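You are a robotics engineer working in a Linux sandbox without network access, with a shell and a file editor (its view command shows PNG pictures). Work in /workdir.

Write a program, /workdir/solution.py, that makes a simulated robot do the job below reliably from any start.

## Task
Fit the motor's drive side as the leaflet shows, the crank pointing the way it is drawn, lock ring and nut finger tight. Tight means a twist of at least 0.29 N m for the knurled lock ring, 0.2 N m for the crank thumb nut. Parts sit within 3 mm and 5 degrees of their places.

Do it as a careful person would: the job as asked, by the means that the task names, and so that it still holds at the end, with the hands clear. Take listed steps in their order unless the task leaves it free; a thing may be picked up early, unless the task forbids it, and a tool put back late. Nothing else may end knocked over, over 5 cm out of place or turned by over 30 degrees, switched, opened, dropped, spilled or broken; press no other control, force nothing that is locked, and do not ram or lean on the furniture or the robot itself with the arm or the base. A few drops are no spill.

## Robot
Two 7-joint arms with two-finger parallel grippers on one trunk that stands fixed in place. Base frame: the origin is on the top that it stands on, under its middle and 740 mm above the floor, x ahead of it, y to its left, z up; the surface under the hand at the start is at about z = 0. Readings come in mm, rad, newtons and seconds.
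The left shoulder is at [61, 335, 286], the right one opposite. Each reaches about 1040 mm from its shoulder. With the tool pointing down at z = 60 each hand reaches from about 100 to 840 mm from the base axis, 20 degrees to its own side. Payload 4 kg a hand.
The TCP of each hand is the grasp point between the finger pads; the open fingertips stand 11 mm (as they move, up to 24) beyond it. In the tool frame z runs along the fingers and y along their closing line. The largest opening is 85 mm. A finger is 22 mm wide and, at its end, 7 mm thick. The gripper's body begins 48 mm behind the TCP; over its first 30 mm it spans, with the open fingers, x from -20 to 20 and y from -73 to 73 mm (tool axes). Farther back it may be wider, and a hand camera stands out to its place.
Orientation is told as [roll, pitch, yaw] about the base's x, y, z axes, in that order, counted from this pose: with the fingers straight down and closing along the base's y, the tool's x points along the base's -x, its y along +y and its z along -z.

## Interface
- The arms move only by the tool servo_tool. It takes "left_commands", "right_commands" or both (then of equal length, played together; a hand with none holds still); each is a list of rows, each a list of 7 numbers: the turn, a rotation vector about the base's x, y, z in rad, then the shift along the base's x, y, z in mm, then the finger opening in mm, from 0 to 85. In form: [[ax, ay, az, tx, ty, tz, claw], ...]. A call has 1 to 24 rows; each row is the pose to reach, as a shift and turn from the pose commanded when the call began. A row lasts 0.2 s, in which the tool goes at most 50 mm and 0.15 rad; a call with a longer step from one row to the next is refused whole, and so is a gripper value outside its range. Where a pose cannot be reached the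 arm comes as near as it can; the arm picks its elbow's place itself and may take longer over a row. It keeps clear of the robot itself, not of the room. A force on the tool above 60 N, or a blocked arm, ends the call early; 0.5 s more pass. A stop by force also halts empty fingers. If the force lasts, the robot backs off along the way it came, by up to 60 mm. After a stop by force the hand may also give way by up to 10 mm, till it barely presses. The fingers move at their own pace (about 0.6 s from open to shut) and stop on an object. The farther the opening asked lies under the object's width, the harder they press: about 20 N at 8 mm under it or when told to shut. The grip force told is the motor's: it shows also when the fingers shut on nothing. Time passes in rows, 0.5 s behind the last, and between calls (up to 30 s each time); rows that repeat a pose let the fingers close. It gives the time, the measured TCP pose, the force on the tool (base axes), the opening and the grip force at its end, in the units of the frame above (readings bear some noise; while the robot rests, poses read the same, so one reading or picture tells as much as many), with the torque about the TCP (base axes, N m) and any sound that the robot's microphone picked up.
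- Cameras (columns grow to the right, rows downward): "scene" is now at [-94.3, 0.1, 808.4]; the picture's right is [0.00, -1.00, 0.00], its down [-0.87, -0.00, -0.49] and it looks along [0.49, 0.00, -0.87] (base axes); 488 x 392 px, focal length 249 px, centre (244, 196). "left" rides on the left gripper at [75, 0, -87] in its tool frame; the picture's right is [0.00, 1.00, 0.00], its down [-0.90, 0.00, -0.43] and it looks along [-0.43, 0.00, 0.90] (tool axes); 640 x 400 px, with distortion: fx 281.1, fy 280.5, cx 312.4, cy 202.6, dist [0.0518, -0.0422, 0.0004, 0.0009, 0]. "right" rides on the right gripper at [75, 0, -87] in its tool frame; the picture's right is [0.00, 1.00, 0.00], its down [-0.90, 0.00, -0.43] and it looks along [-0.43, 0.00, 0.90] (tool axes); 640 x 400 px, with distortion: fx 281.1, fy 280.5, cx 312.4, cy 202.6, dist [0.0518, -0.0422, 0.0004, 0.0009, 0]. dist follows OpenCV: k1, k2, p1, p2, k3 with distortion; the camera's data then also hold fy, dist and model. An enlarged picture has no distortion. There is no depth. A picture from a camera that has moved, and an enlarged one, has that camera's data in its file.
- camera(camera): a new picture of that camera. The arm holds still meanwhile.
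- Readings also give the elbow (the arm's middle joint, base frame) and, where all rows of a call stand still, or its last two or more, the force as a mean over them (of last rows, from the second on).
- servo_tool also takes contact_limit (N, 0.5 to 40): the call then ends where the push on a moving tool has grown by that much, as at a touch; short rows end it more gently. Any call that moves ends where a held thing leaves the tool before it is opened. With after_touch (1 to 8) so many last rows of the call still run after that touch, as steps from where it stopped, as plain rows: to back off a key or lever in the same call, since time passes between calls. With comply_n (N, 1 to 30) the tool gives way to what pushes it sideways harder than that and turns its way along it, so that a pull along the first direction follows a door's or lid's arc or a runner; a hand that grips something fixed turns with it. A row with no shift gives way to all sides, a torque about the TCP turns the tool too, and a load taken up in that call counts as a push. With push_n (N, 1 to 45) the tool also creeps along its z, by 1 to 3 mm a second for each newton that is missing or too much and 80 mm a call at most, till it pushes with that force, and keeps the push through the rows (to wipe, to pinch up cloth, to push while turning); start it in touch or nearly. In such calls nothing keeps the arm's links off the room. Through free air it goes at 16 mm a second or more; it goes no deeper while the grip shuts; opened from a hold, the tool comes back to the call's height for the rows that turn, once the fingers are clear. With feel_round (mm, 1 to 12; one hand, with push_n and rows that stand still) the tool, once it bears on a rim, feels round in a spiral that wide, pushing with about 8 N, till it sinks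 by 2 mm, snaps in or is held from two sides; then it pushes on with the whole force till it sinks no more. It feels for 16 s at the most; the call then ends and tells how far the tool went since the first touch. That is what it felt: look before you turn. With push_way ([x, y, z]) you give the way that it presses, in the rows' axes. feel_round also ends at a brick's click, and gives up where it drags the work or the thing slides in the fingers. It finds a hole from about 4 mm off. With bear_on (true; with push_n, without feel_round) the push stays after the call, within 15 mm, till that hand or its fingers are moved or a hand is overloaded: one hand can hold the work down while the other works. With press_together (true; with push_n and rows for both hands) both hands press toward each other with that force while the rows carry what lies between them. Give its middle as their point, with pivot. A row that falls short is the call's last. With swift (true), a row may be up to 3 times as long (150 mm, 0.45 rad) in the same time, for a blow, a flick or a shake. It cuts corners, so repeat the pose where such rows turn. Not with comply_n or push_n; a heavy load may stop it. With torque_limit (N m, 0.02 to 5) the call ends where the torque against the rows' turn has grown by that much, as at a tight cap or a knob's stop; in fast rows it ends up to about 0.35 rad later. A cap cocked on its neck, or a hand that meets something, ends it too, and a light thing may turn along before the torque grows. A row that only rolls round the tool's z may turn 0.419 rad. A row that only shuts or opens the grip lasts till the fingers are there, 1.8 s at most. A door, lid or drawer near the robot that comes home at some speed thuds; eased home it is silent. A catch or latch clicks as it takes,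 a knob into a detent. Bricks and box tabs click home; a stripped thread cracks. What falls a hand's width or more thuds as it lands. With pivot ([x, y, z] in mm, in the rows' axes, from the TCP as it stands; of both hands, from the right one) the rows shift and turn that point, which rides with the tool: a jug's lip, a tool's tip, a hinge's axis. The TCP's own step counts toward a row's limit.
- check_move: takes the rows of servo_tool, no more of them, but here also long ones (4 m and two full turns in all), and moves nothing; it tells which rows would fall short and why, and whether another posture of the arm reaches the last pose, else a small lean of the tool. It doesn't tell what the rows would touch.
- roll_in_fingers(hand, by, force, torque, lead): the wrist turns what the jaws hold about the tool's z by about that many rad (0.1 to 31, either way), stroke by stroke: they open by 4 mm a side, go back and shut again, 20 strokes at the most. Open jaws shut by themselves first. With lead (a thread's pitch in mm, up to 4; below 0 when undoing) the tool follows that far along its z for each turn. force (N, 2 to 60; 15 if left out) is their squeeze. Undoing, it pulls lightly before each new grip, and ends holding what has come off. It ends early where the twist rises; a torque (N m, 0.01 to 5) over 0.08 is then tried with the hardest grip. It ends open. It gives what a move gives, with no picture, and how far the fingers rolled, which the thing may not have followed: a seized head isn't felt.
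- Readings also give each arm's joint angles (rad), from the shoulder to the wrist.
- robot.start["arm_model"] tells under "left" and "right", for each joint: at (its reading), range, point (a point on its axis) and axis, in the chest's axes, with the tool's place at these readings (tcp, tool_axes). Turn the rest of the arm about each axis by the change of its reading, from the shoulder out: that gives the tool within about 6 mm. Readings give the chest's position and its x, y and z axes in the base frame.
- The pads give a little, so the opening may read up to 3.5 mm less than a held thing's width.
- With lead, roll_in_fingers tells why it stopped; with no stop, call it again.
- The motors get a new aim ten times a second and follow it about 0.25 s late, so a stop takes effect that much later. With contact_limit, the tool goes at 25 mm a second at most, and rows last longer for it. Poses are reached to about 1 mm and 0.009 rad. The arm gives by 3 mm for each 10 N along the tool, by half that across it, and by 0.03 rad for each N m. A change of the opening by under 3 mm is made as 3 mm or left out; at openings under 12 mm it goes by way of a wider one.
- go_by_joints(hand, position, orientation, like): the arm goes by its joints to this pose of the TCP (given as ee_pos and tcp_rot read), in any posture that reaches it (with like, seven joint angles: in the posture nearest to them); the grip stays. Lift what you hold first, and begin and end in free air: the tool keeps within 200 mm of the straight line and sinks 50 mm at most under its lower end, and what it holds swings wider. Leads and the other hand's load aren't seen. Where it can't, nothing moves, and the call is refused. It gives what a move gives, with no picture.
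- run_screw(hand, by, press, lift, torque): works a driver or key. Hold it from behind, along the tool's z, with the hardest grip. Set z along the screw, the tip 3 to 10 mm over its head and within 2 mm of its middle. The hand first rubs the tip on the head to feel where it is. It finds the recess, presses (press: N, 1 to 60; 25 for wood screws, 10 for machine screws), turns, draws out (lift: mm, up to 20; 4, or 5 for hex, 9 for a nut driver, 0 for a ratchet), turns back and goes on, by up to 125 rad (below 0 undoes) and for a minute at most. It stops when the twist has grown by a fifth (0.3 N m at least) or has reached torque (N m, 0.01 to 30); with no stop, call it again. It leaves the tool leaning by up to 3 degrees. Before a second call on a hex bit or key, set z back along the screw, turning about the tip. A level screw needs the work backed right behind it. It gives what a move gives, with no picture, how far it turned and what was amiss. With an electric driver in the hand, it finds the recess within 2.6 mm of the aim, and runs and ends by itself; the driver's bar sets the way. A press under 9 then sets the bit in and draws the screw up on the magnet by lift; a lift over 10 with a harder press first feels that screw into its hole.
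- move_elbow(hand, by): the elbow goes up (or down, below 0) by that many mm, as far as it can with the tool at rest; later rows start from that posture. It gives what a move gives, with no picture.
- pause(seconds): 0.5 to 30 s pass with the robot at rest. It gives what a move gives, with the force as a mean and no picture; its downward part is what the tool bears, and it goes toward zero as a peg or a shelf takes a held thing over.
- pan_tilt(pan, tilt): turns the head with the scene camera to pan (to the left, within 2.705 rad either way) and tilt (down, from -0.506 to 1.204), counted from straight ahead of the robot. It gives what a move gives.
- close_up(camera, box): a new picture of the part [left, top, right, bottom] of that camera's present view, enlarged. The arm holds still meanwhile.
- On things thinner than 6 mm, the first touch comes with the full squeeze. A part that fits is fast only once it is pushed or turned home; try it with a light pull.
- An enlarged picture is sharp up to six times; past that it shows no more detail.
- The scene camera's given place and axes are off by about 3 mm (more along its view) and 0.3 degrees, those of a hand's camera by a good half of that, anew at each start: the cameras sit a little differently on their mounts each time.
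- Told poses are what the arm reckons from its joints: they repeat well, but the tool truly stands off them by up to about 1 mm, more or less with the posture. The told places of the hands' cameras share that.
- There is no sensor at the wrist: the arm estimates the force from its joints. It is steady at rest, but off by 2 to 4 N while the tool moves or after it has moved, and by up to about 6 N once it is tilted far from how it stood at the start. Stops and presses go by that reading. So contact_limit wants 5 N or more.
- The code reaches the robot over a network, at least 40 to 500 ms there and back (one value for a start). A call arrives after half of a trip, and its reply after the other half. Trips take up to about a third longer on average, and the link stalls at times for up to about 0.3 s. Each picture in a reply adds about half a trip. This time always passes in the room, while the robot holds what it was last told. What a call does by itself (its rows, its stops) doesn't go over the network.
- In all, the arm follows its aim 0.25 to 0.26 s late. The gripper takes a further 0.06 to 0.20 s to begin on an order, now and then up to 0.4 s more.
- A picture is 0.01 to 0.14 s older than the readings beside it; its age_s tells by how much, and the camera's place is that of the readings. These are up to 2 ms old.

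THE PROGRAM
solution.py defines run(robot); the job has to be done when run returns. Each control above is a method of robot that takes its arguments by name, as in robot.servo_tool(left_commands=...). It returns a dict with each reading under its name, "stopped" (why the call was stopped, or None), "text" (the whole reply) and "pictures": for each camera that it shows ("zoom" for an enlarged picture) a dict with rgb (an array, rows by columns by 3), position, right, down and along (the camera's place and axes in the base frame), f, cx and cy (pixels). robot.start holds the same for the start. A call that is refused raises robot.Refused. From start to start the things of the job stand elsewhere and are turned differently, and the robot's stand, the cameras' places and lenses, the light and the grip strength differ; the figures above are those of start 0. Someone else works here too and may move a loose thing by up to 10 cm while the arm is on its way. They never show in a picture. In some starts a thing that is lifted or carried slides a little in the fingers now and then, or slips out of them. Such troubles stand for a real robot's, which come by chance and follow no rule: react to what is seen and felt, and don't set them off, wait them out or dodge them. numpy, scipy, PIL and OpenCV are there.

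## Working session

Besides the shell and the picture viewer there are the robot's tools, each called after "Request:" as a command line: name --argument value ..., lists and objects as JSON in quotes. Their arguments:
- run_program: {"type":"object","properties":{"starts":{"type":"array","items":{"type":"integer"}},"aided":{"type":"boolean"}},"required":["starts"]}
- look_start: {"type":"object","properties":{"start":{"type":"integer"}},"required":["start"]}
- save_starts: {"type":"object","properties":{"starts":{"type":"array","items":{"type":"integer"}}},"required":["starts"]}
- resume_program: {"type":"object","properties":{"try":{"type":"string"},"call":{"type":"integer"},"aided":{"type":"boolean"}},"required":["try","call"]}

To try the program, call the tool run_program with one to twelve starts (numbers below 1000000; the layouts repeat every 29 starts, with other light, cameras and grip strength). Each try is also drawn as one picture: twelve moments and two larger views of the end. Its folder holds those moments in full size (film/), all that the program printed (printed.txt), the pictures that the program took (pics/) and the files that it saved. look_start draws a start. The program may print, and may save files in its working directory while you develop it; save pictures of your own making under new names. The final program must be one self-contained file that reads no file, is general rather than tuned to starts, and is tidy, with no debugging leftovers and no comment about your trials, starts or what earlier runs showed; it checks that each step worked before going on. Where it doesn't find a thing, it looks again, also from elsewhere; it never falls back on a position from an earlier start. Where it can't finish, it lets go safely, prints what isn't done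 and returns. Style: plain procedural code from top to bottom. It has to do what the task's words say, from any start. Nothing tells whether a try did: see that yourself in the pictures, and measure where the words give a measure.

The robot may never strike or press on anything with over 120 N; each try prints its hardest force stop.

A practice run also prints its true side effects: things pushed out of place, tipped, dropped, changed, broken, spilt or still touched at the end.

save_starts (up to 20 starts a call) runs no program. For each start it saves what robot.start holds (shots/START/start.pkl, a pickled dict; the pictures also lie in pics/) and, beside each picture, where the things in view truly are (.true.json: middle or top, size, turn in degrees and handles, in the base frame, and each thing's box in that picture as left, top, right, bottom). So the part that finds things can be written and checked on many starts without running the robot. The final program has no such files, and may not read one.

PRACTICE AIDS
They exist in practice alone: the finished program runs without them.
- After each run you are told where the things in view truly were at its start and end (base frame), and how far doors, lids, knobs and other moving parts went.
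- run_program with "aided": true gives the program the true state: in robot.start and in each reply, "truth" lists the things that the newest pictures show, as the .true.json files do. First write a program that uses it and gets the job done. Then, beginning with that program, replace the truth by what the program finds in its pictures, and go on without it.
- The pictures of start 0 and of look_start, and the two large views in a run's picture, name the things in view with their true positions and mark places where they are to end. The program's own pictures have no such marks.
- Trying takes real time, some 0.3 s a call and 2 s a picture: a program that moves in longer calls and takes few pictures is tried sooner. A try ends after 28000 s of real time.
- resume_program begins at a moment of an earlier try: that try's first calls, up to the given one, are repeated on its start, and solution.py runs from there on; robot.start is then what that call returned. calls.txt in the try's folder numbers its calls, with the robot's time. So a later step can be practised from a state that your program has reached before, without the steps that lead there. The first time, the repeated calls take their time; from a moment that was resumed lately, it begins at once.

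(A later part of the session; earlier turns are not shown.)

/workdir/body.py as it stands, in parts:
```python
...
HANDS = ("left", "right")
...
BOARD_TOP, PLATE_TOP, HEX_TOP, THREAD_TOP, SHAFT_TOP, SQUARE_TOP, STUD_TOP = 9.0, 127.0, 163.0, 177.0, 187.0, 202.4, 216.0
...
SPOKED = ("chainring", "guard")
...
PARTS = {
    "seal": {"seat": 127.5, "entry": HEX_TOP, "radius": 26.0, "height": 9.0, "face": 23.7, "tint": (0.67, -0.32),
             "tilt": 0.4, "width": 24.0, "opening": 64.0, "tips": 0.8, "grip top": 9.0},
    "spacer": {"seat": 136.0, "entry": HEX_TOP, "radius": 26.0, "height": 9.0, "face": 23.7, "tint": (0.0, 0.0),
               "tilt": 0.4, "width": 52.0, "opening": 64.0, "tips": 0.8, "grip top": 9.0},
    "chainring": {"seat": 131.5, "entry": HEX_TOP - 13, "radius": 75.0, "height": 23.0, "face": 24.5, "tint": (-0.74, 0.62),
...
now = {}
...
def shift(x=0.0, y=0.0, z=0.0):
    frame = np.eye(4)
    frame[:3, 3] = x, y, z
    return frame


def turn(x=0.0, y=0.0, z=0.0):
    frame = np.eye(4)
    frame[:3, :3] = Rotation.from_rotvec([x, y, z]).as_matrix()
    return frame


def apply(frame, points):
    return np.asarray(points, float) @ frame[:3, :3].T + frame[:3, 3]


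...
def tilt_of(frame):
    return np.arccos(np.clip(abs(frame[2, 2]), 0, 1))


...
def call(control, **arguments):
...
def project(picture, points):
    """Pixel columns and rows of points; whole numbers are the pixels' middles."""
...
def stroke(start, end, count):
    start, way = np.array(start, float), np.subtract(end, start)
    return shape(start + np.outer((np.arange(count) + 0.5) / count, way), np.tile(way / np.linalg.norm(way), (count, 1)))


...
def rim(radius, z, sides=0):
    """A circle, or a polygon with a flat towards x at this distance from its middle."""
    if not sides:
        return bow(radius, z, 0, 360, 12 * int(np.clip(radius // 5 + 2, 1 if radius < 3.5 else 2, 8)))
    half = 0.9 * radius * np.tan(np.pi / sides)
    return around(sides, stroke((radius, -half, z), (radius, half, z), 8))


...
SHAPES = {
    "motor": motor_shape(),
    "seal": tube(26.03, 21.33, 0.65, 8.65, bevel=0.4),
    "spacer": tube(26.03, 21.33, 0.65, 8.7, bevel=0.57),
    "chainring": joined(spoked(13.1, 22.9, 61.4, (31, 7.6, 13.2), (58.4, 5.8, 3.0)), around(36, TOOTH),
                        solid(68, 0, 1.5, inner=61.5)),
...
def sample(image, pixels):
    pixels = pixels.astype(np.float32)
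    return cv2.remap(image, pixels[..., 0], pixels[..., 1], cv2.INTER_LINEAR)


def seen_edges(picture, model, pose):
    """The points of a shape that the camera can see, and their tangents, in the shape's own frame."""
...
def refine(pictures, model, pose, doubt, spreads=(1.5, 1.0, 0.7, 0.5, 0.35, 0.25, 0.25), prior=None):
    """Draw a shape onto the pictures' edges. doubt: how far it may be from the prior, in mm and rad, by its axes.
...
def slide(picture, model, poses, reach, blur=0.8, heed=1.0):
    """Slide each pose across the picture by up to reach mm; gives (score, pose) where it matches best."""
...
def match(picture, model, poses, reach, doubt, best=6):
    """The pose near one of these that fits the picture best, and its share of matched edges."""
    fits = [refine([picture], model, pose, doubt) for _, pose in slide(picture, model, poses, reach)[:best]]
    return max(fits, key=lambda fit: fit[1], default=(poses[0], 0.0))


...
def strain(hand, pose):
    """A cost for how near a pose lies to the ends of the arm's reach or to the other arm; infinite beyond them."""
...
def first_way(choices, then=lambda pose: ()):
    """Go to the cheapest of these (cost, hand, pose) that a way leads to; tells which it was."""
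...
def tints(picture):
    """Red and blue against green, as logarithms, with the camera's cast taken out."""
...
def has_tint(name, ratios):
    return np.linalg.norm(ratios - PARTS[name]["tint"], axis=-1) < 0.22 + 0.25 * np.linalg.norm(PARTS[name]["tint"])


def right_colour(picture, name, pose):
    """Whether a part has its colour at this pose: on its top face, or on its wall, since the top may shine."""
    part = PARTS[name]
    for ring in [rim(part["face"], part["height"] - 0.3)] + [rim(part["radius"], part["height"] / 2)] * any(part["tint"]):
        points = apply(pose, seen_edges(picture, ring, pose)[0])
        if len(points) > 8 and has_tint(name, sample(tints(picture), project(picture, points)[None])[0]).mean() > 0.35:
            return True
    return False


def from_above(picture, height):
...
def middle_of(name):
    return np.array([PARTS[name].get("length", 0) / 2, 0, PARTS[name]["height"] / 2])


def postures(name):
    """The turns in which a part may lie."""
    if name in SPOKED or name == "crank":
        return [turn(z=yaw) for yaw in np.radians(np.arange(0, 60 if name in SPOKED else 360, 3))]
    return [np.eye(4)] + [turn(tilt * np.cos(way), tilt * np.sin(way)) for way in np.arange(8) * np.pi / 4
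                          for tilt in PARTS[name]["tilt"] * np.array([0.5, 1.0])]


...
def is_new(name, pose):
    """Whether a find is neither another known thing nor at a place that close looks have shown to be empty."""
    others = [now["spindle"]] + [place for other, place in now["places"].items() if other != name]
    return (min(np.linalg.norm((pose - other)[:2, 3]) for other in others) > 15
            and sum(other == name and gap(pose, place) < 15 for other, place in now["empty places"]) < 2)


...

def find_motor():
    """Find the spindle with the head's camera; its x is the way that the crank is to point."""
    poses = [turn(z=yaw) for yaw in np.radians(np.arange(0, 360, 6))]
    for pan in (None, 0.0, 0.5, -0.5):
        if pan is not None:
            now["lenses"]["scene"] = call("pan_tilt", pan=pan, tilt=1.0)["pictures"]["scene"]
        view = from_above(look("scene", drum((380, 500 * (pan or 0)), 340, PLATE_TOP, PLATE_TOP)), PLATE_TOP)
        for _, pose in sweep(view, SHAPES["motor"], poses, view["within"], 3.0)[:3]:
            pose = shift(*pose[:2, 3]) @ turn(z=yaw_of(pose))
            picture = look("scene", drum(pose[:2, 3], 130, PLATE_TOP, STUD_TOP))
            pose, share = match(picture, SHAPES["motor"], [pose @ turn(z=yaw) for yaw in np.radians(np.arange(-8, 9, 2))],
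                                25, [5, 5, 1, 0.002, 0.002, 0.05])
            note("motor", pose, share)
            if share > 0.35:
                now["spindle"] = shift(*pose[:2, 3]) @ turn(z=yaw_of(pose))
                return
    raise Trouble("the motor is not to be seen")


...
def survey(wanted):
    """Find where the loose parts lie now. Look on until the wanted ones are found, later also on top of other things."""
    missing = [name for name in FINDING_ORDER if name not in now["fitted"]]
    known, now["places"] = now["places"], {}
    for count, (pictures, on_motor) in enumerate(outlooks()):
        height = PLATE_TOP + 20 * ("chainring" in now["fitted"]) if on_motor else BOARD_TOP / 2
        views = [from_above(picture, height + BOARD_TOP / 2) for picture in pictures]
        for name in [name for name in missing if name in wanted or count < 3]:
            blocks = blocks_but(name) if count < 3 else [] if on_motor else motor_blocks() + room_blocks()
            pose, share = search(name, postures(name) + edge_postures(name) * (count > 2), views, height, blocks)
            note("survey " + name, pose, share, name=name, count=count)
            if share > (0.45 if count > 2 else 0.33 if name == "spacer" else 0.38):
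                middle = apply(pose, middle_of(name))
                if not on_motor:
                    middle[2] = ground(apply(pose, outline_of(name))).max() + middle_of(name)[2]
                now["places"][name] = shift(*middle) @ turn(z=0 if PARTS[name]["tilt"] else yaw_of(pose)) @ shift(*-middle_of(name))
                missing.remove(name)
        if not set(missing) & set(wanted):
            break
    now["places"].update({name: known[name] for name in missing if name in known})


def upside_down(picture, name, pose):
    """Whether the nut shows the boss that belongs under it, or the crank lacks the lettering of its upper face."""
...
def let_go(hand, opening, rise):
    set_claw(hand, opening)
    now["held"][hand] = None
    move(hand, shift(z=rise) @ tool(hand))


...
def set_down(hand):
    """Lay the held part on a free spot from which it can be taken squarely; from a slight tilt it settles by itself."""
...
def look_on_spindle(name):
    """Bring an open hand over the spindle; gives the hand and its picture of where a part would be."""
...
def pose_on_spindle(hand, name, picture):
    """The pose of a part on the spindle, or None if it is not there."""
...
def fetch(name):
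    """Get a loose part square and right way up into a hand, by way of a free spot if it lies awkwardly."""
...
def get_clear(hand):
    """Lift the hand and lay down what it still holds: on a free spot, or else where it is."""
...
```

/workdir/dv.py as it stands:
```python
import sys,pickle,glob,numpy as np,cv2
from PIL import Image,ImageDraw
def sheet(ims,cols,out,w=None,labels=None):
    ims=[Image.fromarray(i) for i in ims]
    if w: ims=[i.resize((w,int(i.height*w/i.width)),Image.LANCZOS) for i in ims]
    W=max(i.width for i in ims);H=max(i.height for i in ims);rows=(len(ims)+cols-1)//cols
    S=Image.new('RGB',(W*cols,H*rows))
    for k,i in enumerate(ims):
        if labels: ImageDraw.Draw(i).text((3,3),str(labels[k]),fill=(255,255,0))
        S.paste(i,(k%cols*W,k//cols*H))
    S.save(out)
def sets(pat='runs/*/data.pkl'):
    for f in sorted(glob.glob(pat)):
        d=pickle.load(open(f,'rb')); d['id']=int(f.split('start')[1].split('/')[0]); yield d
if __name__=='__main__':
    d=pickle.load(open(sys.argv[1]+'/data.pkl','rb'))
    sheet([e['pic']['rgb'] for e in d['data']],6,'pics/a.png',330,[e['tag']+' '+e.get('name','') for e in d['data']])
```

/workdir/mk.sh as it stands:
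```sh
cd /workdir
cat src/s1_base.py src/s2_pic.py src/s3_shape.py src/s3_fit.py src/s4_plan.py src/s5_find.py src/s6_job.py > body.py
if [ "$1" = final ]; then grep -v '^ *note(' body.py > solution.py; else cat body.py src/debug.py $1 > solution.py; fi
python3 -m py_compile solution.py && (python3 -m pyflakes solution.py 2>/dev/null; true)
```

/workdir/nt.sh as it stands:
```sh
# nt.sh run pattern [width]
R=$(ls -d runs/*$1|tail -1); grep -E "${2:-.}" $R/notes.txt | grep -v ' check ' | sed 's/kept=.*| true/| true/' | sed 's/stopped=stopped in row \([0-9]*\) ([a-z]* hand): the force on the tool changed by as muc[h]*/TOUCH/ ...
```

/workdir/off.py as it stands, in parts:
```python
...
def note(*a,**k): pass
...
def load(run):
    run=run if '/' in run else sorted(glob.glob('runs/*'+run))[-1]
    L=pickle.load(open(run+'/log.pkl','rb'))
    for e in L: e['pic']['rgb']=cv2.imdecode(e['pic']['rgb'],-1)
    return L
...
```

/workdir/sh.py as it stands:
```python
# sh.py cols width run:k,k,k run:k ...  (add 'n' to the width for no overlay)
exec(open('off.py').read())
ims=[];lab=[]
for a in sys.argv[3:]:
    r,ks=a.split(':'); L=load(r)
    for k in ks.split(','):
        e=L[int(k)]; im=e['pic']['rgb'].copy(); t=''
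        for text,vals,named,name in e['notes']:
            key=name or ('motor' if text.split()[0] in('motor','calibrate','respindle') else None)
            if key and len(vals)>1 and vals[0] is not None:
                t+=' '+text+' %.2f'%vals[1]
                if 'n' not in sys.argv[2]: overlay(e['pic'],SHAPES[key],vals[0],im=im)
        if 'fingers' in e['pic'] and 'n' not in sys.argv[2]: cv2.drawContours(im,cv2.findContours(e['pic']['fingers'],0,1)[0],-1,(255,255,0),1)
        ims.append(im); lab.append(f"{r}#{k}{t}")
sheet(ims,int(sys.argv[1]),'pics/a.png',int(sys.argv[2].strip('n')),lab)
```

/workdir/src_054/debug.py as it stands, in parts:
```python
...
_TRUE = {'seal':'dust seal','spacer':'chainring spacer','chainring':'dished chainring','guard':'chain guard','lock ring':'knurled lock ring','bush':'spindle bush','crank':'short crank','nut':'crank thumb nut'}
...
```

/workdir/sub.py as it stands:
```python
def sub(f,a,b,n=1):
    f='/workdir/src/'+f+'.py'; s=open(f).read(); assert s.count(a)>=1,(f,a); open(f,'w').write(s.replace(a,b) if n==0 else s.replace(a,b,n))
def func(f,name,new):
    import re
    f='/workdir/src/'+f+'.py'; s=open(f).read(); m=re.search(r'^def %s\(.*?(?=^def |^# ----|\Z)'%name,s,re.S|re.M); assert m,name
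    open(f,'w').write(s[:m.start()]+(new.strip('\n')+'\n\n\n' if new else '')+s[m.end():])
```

View /workdir/pics/a.png

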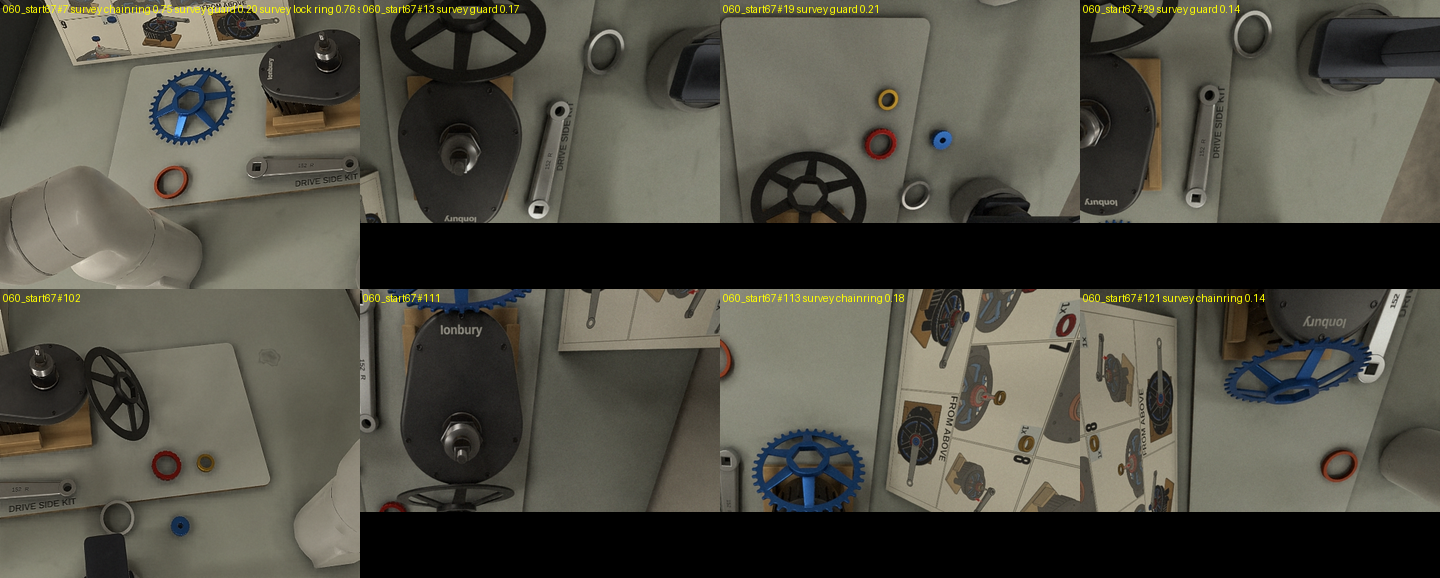

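```bash
cd /workdir && python3 sh.py 2 600 060_start67:203,206; cat > o6.py <<'EOF'
exec(open('off.py').read())
L=load('060_start67')
for k in (194,197,203,206):
    pic=L[k]['pic']; pose=[n for n in L[k]['notes'] if n[0].startswith('sight')][0][1][0]
    for ring in (rim(13,17.7),stroke((25,0,16),(130,0,16),30)):
        r=sample(tints(pic),project(pic,apply(pose,seen_edges(pic,ring,pose)[0]))[None])[0]
        print(k,np.round(np.median(r,0),2),round(has_tint('crank',r).mean(),2),end=' | ')
    print(upside_down(pic,'crank',pose))
EOF
python3 o6.py
```

```text
194 [0.03 0.03] 1.0 | 194 [0.03 0.01] 1.0 | False
197 [0.02 0.03] 1.0 | 197 [0.03 0.02] 1.0 | FalseTraceback (most recent call last):
  File "/workdir/o6.py", line 6, in <module>
    r=sample(tints(pic),project(pic,apply(pose,seen_edges(pic,ring,pose)[0]))[None])[0]
      ~~~~~~^^^^^^^^^^^^^^^^^^^^^^^^^^^^^^^^^^^^^^^^^^^^^^^^^^^^^^^^^^^^^^^^^^^^^^^^
  File "<string>", line 461, in sample
cv2.error: OpenCV(4.12.0) /io/opencv/modules/imgproc/src/imgwarp.cpp:1703: error: (-215:Assertion failed) !_map1.empty() in function 'remap'
```

View /workdir/pics/a.png

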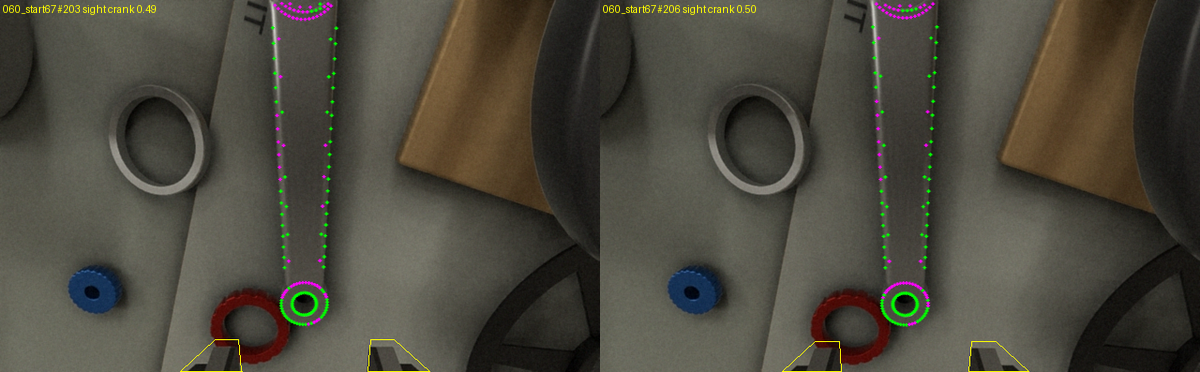

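```bash
cd /workdir && cp -r src src_059 && cat > e5.py <<'EOF'
from sub import *
func('s5_find','right_colour','''def right_colour(picture, name, pose):
    """Whether a part has its colour at this pose: on its top face, on its wall, since the top may shine, or on its arm."""
    part = PARTS[name]
    tracks = [rim(part["face"], part["height"] - 0.3)] + [rim(part["radius"], part["height"] / 2)] * any(part["tint"])
    for track in tracks + [stroke((25, 0, 16), (130, 0, 16), 30)] * (name == "crank"):
        points = apply(pose, seen_edges(picture, track, pose)[0])
        if len(points) > 8 and has_tint(name, sample(tints(picture), project(picture, points)[None])[0]).mean() > 0.35:
            return True
    return False
''')
sub('s5_find','''def find_motor():''','''def search_round_motor(name, pictures):
    """The likeliest pose of a disc that has fallen and leans on the motor or hangs on its top, and how well it fits."""
    radius, model, doubt = PARTS[name]["radius"], SHAPES[name], [8, 8, 8, 0.1, 0.1, 0.1]
    rests = [(85 + 0.75 * radius * np.cos(tilt), BOARD_TOP + radius * np.sin(tilt), tilt) for tilt in np.arange(0.3, 1.35, 0.08)]
    rests += [(45, PLATE_TOP + rise, tilt) for rise in (0, 14, 28, 42, 56) for tilt in np.arange(0.1, 0.8, 0.12)]
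    poses = [now["spindle"] @ shift(-20) @ turn(z=way) @ shift(out, 0, z) @ turn(y=tilt)
             for out, z, tilt in rests for way in np.linspace(0, 2 * np.pi, int(60 * np.sin(tilt)), False)]
    best = None, 0.0
    for picture in pictures:
        for _, pose in slide(picture, model, poses, 65, 2.2)[:6]:
            pose = refine([picture], model, pose, doubt, (4, 3, 2.5, 2, 1.5, 1))[0]
            pose, share = match(picture, model, [pose @ spin for spin in postures(name)], 6, doubt, 3)
            if share > best[1] and is_new(name, pose) and right_colour(picture, name, pose):
                best = pose, share
    return best


def find_motor():''')
sub('s5_find','''                missing.remove(name)
        if not set(missing) & set(wanted):
            break
''','''            elif count > 2 and name in SPOKED and name == now["last taken"]:
                pose, share = search_round_motor(name, pictures)
                note("fallen " + name, pose, share, name=name, count=count)
                if share > 0.4:
                    now["places"][name] = pose
        missing = [name for name in missing if name not in now["places"]]
        if not set(missing) & set(wanted):
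            break
''')
EOF
python3 e5.py; sh mk.sh; cat > o7.py <<'EOF'
exec(open('off.py').read())
L=load('060_start67'); now['spindle']=L[5]['spindle']; now['places']={}; now['empty places']=[]
for name,true,ks in (('guard',(297,-52,80),range(12,30,2)),('chainring',(304,218,79),range(108,124,2))):
    for k in ks:
        t=time.time(); p,s=search_round_motor(name,[L[k]['pic'],L[k+1]['pic']])
        print(name,k,'%.2f'%s,None if p is None else (np.round(apply(p,middle_of(name))-true),round(np.degrees(tilt_of(p)))),'%.0fs'%(time.time()-t),flush=True)
EOF
python3 o7.py
```

```text
guard 12 0.26 (array([-88., 140.,  13.]), 78) 7s
guard 14 0.48 (array([ 1., -1., -1.]), 51) 9s
guard 16 0.13 (array([146., 231.,   5.]), 71) 4s
guard 18 0.66 (array([-1., -0., -0.]), 52) 4s
guard 20 0.14 (array([-117.,  344.,  -38.]), 15) 2s
guard 22 0.00 None 1s
guard 24 0.46 (array([-73., 167.,   3.]), 57) 4s
guard 26 0.62 (array([-1., -1., -1.]), 52) 4s
guard 28 0.20 (array([103., 222.,  -6.]), 59) 7s
chainring 108 0.00 None 7s
chainring 110 0.00 None 9s
chainring 112 0.60 (array([ 0., -0., -0.]), 61) 4s
chainring 114 0.00 None 3s
chainring 116 0.00 None 1s
chainring 118 0.00 None 1s
chainring 120 0.48 (array([-1.,  1., -5.]), 61) 4s
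chainring 122 0.00 None 3s
```

```bash
cd /workdir && cat > e6.py <<'EOF'
from sub import *
sub('s5_find','''            if share > best[1] and is_new(name, pose) and right_colour(picture, name, pose):
                best = pose, share
    return best


def find_motor''','''            in_view = len(seen_edges(picture, model, pose)[0]) > len(model["points"]) / 2
            if share > best[1] and in_view and is_new(name, pose) and right_colour(picture, name, pose):
                best = pose, share
    return best


def find_motor''')
EOF
python3 e6.py; sh mk.sh; python3 o7.py | awk '$3>0.2'; cat > t11.py <<'EOF'
WHICH='052_start67'
def test(hand):
    survey(PARTS)
    for name,spot in (('guard',(110,-10,228)),('chainring',(-150,0,228)),('guard',(45,-10,228)),('chainring',(-48,15,228)),('crank',(20,-70,228))):
        try:
            hand=fetch(name)
            pose=now['spindle']@shift(*spot)
            first_way([(strain(hand,pose@s@np.linalg.inv(now['held'][hand][1])),hand,pose@s@np.linalg.inv(now['held'][hand][1])) for s in ([np.eye(4)] if name=='crank' else [turn(z=k) for k in range(6)])])
            let_go(hand,85,70); call('pause',seconds=2); r=call('camera',camera='scene')
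            note('DROPPED',str([(o['centre'],o['tilt']) for o in r['truth'] if o['name']==_TRUE[name]]))
        except Trouble as t: note('TROUBLE0 %s'%t); continue
        for k in range(4):
            try:
                for h in HANDS: get_clear(h)
                if name not in now['places']:
                    hand, picture = look_on_spindle(name)
                    note('onsp',pose_on_spindle(hand, name, picture) is not None)
                hand=fetch(name)
                note('FETCHED')
                set_down(hand); get_clear(hand)
                break
            except Trouble as t:
                note('TROUBLE %s'%t)
                if 'not to be seen' in str(t) and 'fingers' not in str(t): return
        else: return
EOF
python3 rs.py t11.py 052_start67
```

```text
guard 12 0.26 (array([-88., 140.,  13.]), 78) 8s
guard 14 0.48 (array([ 1., -1., -1.]), 51) 9s
guard 18 0.66 (array([-1., -0., -0.]), 52) 4s
guard 26 0.62 (array([-1., -1., -1.]), 52) 4s
chainring 112 0.60 (array([ 0., -0., -0.]), 61) 4s
chainring 120 0.48 (array([-1.,  1., -5.]), 61) 4s
```

Request:
resume_program --try "runs/052_start67" --call 29 --aided true

```text
start 67: the program ran to its end; ended at 687 s after 352 calls; force stops 0; side effects: drive ring was dropped, not set down; drive guard was dropped, not set down; picture: runs/061_start67/film.png
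truly, at the start (base frame, mm): dust seal middle [177.0, 342.0, 14.0], turned 2.0 degrees; chainring spacer middle [118.0, -22.0, 9.0], turned 113.0 degrees; dished chainring middle [315.0, 325.0, 21.0], turned -78.0 degrees; chain guard middle [343.0, -177.0, 20.0], turned 79.0 degrees; short crank middle [175.0, 127.0, 18.0], turned -94.0 degrees; knurled lock ring middle [188.0, -109.0, 15.0], turned 76.0 degrees; crank thumb nut middle [94.0, -114.0, 7.0], turned -158.0 degrees; cradled motor middle [305.0, 94.0, 113.0], turned -90.0 degrees; motor leaflet middle [528.0, 354.0, 133.0], turned -89.0 degrees; drive kit board middle [275.0, 90.0, 5.0], turned -90.0 degrees
truly, at the end (base frame, mm): dust seal middle [177.0, 342.0, 14.0], turned 2.0 degrees; chainring spacer middle [118.0, -22.0, 9.0], turned 113.0 degrees; dished chainring middle [311.0, 335.0, 21.0], turned -90.0 degrees; chain guard middle [256.0, -103.0, 20.0], turned 130.0 degrees; spindle bush middle [184.0, -173.0, 14.0], turned -74.0 degrees; short crank middle [175.0, 127.0, 18.0], turned -95.0 degrees; knurled lock ring middle [188.0, -109.0, 15.0], turned 76.0 degrees; crank thumb nut middle [94.0, -114.0, 7.0], turned -158.0 degrees; motor leaflet middle [528.0, 354.0, 133.0], turned -89.0 degrees; cradled motor middle [305.0, 94.0, 113.0], turned -90.0 degrees
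END fitted 0 t 686 real 1113 cpu 201
```

```bash
cd /workdir; grep -v "survey\|feel_to\|check\|elbow raised\|on spindle\|None 0.00" runs/061_start67/notes.txt | sed 's/ colour=True//; s/kept=.*pitch/pitch/; s/ yaw [-0-9.]*//; s/ elbow=.*//' | cut -c1-140 | sed -n '/DROPPED/,$p' | head -60
```

```text
94 #4 DROPPED [([298.0, -53.0, 79.0], 52)] 
98 #5 onsp False 
131 #13 fallen guard [212.5 125.0 68.5] tilt(-8.9 -71.4) 0.30 count=3  | true [298.0, -53.0, 79.0] t52 y157.0 err [-95.9 179.3  -7. ]
154 #15 fallen guard [298.1 -42.2 74.9] tilt(53.9 2.0) 0.38 count=4  | true [298.0, -53.0, 79.0] t52 y157.0 err [0.5 2.  2.4]
177 #17 fallen guard [429.8 181.1 91.6] tilt(-27.3 66.4) 0.11 count=5  | true [298.0, -53.0, 79.0] t52 y157.0 err [141.4 238.   16. ]
198 #19 fallen guard [296.4 -44.1 72.3] tilt(51.3 2.9) 0.65 count=6  | true [298.0, -53.0, 79.0] t52 y157.0 err [-1.1  0.4  0.1]
207 #19 hover right [308.8 -125.5 204.5] tilt(27.3 5.1) best=92.86 lean=27.80
207 #20 sight guard [296.4 -43.4 72.4] tilt(51.3 3.1) 0.65  | true [298.0, -53.0, 79.0] t52 y157.0 err [-1.   1.   0.2]
210 #20 hover right [309.3 -124.9 204.6] tilt(27.3 5.3) best=91.91 lean=27.83
211 #21 sight guard [296.7 -43.5 72.5] tilt(51.8 2.9) 0.60  | true [298.0, -53.0, 79.0] t52 y157.0 err [-0.8  0.8  0.3]
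216 #21 shut opening=56.00 force=30.50 
224 #21 set down [307.8 -172.1 67.0] tilt(-16.9 -16.7) choices=8 
231 #21 hover right [309.2 -175.5 163.3] tilt(0.0 -0.0) best=2.14 lean=0.00
231 #22 sight guard [308.9 -175.3 8.8] tilt(0.1 -0.1) 0.59  | true [310.0, -175.0, 20.0] t0 y-165.0 err [-1.1 -0.3 -0.2]
234 #22 hover right [308.9 -175.3 163.3] tilt(0.0 -0.0) best=0.83 lean=0.00
236 #23 sight guard [308.7 -175.1 9.0] tilt(-0.2 0.1) 0.59  | true [310.0, -175.0, 20.0] t0 y-165.0 err [-1.3 -0.1  0. ]
241 #23 shut opening=56.00 force=31.20 
242 #24 hold guard [309.2 -175.6 58.8] tilt(0.1 0.3) 0.60 pitch=0.58  | true [310.0, -176.0, 70.0] t0 y-165.0 err [-0.8  0.3 -0.2]
242 #24 FETCHED 
245 #24 set down [309.1 -175.0 63.7] tilt(0.0 -0.6) choices=10 
259 #24 hover left [312.4 325.0 163.3] tilt(0.0 -0.0) best=13.79 lean=0.00
259 #25 sight chainring [314.6 324.8 8.1] tilt(0.4 0.5) 0.63  | true [315.0, 325.0, 21.0] t0 y-78.0 err [-0.3 -0.2 -1.4]
262 #25 hover left [314.7 325.0 163.3] tilt(0.0 0.0) best=12.08 lean=0.00
264 #26 sight chainring [314.4 325.1 8.6] tilt(0.3 0.9) 0.60  | true [315.0, 325.0, 21.0] t0 y-78.0 err [-0.4  0.  -0.9]
270 #26 shut opening=56.00 force=30.90 
272 #27 hold chainring [313.6 325.2 57.7] tilt(-0.2 0.4) 0.58 pitch=0.65  | true [314.0, 325.0, 70.0] t0 y-78.0 err [-0.4  0.2 -0.8]
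281 #27 DROPPED [([305.0, 223.0, 78.0], 58)] 
285 #28 onsp False 
362 #40 fallen chainring [305.0 213.1 71.2] tilt(-58.3 -0.5) 0.62 count=5  | true [305.0, 223.0, 78.0] t58 y-99.0 err [-0.  -0.1 -0.8]
371 #40 hover left [301.5 329.0 175.6] tilt(-46.3 -1.6) best=96.19 lean=46.33
371 #41 sight chainring [304.2 213.8 71.4] tilt(-58.2 -0.2) 0.67  | true [305.0, 223.0, 78.0] t58 y-99.0 err [-0.8  0.6 -0.6]
373 #41 hover left [301.4 329.5 175.9] tilt(-46.2 -1.3) best=93.70 lean=46.25
375 #42 sight chainring [304.4 213.6 71.2] tilt(-58.6 -0.0) 0.60  | true [305.0, 223.0, 78.0] t58 y-99.0 err [-0.6  0.4 -0.8]
380 #42 shut opening=56.00 force=32.20 
386 #42 set down [310.8 302.1 64.7] tilt(11.6 0.1) choices=9 
392 #42 hover left [309.8 304.9 163.3] tilt(0.0 -0.0) best=14.63 lean=0.00
392 #43 sight chainring [309.8 304.9 7.9] tilt(0.3 0.1) 0.66  | true [310.0, 305.0, 21.0] t0 y-90.0 err [-0.1 -0.2 -1.6]
395 #43 hover left [309.9 305.1 163.3] tilt(0.0 0.0) best=14.23 lean=0.00
397 #44 sight chainring [309.6 305.0 8.6] tilt(0.0 0.3) 0.59  | true [310.0, 305.0, 21.0] t0 y-90.0 err [-0.3 -0.  -0.9]
402 #44 shut opening=56.00 force=32.20 
403 #45 hold chainring [309.8 304.6 58.0] tilt(-0.0 0.3) 0.57 pitch=0.47  | true [310.0, 304.0, 70.0] t0 y-90.0 err [-0.2  0.6 -0.5]
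403 #45 FETCHED 
406 #45 set down [310.5 334.8 64.6] tilt(0.2 -0.4) choices=14 
426 #45 hover right [310.0 -176.7 163.3] tilt(0.0 -0.0) best=1.28 lean=0.00
426 #46 sight guard [310.8 -175.9 8.4] tilt(0.1 0.2) 0.63  | true [311.0, -175.0, 20.0] t0 y-165.0 err [-0.2 -0.9 -0.6]
428 #46 hover right [310.8 -175.7 163.3] tilt(0.0 0.0) best=0.77 lean=0.00
430 #47 sight guard [310.4 -176.0 8.7] tilt(0.0 -0.0) 0.57  | true [311.0, -175.0, 20.0] t0 y-165.0 err [-0.6 -1.  -0.3]
435 #47 shut opening=56.00 force=31.50 
437 #48 hold guard [310.5 -176.5 58.1] tilt(-0.1 0.1) 0.61 pitch=0.12  | true [311.0, -175.0, 69.0] t0 y-165.0 err [-0.5 -1.5  0.1]
450 #48 DROPPED [([256.0, -103.0, 20.0], 180)] 
453 #49 onsp False 
493 #57 fallen guard [212.3 127.5 67.4] tilt(-9.4 -71.6) 0.35 count=3  | true [256.0, -103.0, 20.0] t180 y130.0 err [-54.  231.9  50.7]
514 #59 fallen guard [210.9 126.2 91.5] tilt(-3.4 -70.5) 0.37 count=4  | true [256.0, -103.0, 20.0] t180 y130.0 err [-55.4 229.7  75.1]
537 #61 fallen guard [457.8 183.9 70.8] tilt(-16.9 42.2) 0.15 count=5  | true [256.0, -103.0, 20.0] t180 y130.0 err [209.1 289.8  58.6]
558 #63 fallen guard [256.0 -101.8 12.3] tilt(13.4 0.8) 0.39 count=6  | true [256.0, -103.0, 20.0] t180 y130.0 err [ 0.2 -1.4  3. ]
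601 #69 fallen guard [248.8 142.8 79.7] tilt(-33.8 -53.4) 0.20 count=9  | true [256.0, -103.0, 20.0] t180 y130.0 err [-15.5 251.   64.7]
613 #71 fallen guard [389.1 -59.4 81.7] tilt(46.8 39.4) 0.07 count=10  | true [256.0, -103.0, 20.0] t180 y130.0 err [139.3  36.2  67. ]
626 #73 fallen guard [389.3 184.7 70.4] tilt(-1.7 58.5) 0.21 count=11  | true [256.0, -103.0, 20.0] t180 y130.0 err [142.7 288.   56.1]
645 #75 fallen guard [180.9 78.8 84.6] tilt(-4.9 -74.0) 0.20 count=12  | true [256.0, -103.0, 20.0] t180 y130.0 err [-85.7 182.5  67.6]
686 #79 TROUBLE the guard is not to be seen 
```

```bash
cd /workdir; ls; wc -l src/*.py; grep -n "search_round_motor" src/*.py; grep -n "0\.4" src/s5_find.py
```

```text
__pycache__
body.py
c1.py
c2.py
cal.py
cal2.py
col.py
crank.pkl
dim.json
dv.py
e1.py
e2.py
e3.py
e4.py
e5.py
e6.py
ed.py
he.pkl
he.py
last.sh
lib.py
lint.py
m1.py
m2.py
m3.py
mk.sh
models.py
n1.py
n2.py
n3.py
n4.py
n5.py
n6.py
nt.sh
o5.py
o6.py
o7.py
off.py
p1.py
pics
q.py
resume_tail.py
rs.py
runs
sh.py
shots
sl.py
solution.py
src
src_029
src_043
src_051
src_054
src_059
start0
sub.py
t1.py
t10.py
t11.py
t2.py
t3.py
t4.py
t5.py
t6.py
t7.py
t8.py
t9.py
tab.py
tl.py
tw.py
tw2.py
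v.py
w1.py
   37 src/debug.py
  281 src/s1_base.py
   52 src/s2_pic.py
  168 src/s3_fit.py
   90 src/s3_shape.py
  208 src/s4_plan.py
  273 src/s5_find.py
  515 src/s6_job.py
 1624 total
src/s5_find.py:106:def search_round_motor(name, pictures):
src/s5_find.py:206:                pose, share = search_round_motor(name, pictures)
168:    return [look(hand, apply(tool(hand), drum((10, side * 0.4 * depth), 0.55 * depth, depth, depth))) for side in (-1, 1)]
200:            if share > (0.45 if count > 2 else 0.33 if name == "spacer" else 0.38):
208:                if share > 0.4:
237:    if share < 0.45 and edge_postures(name):
239:        pose, share = standing if standing[1] > 0.45 else (pose, share)
```

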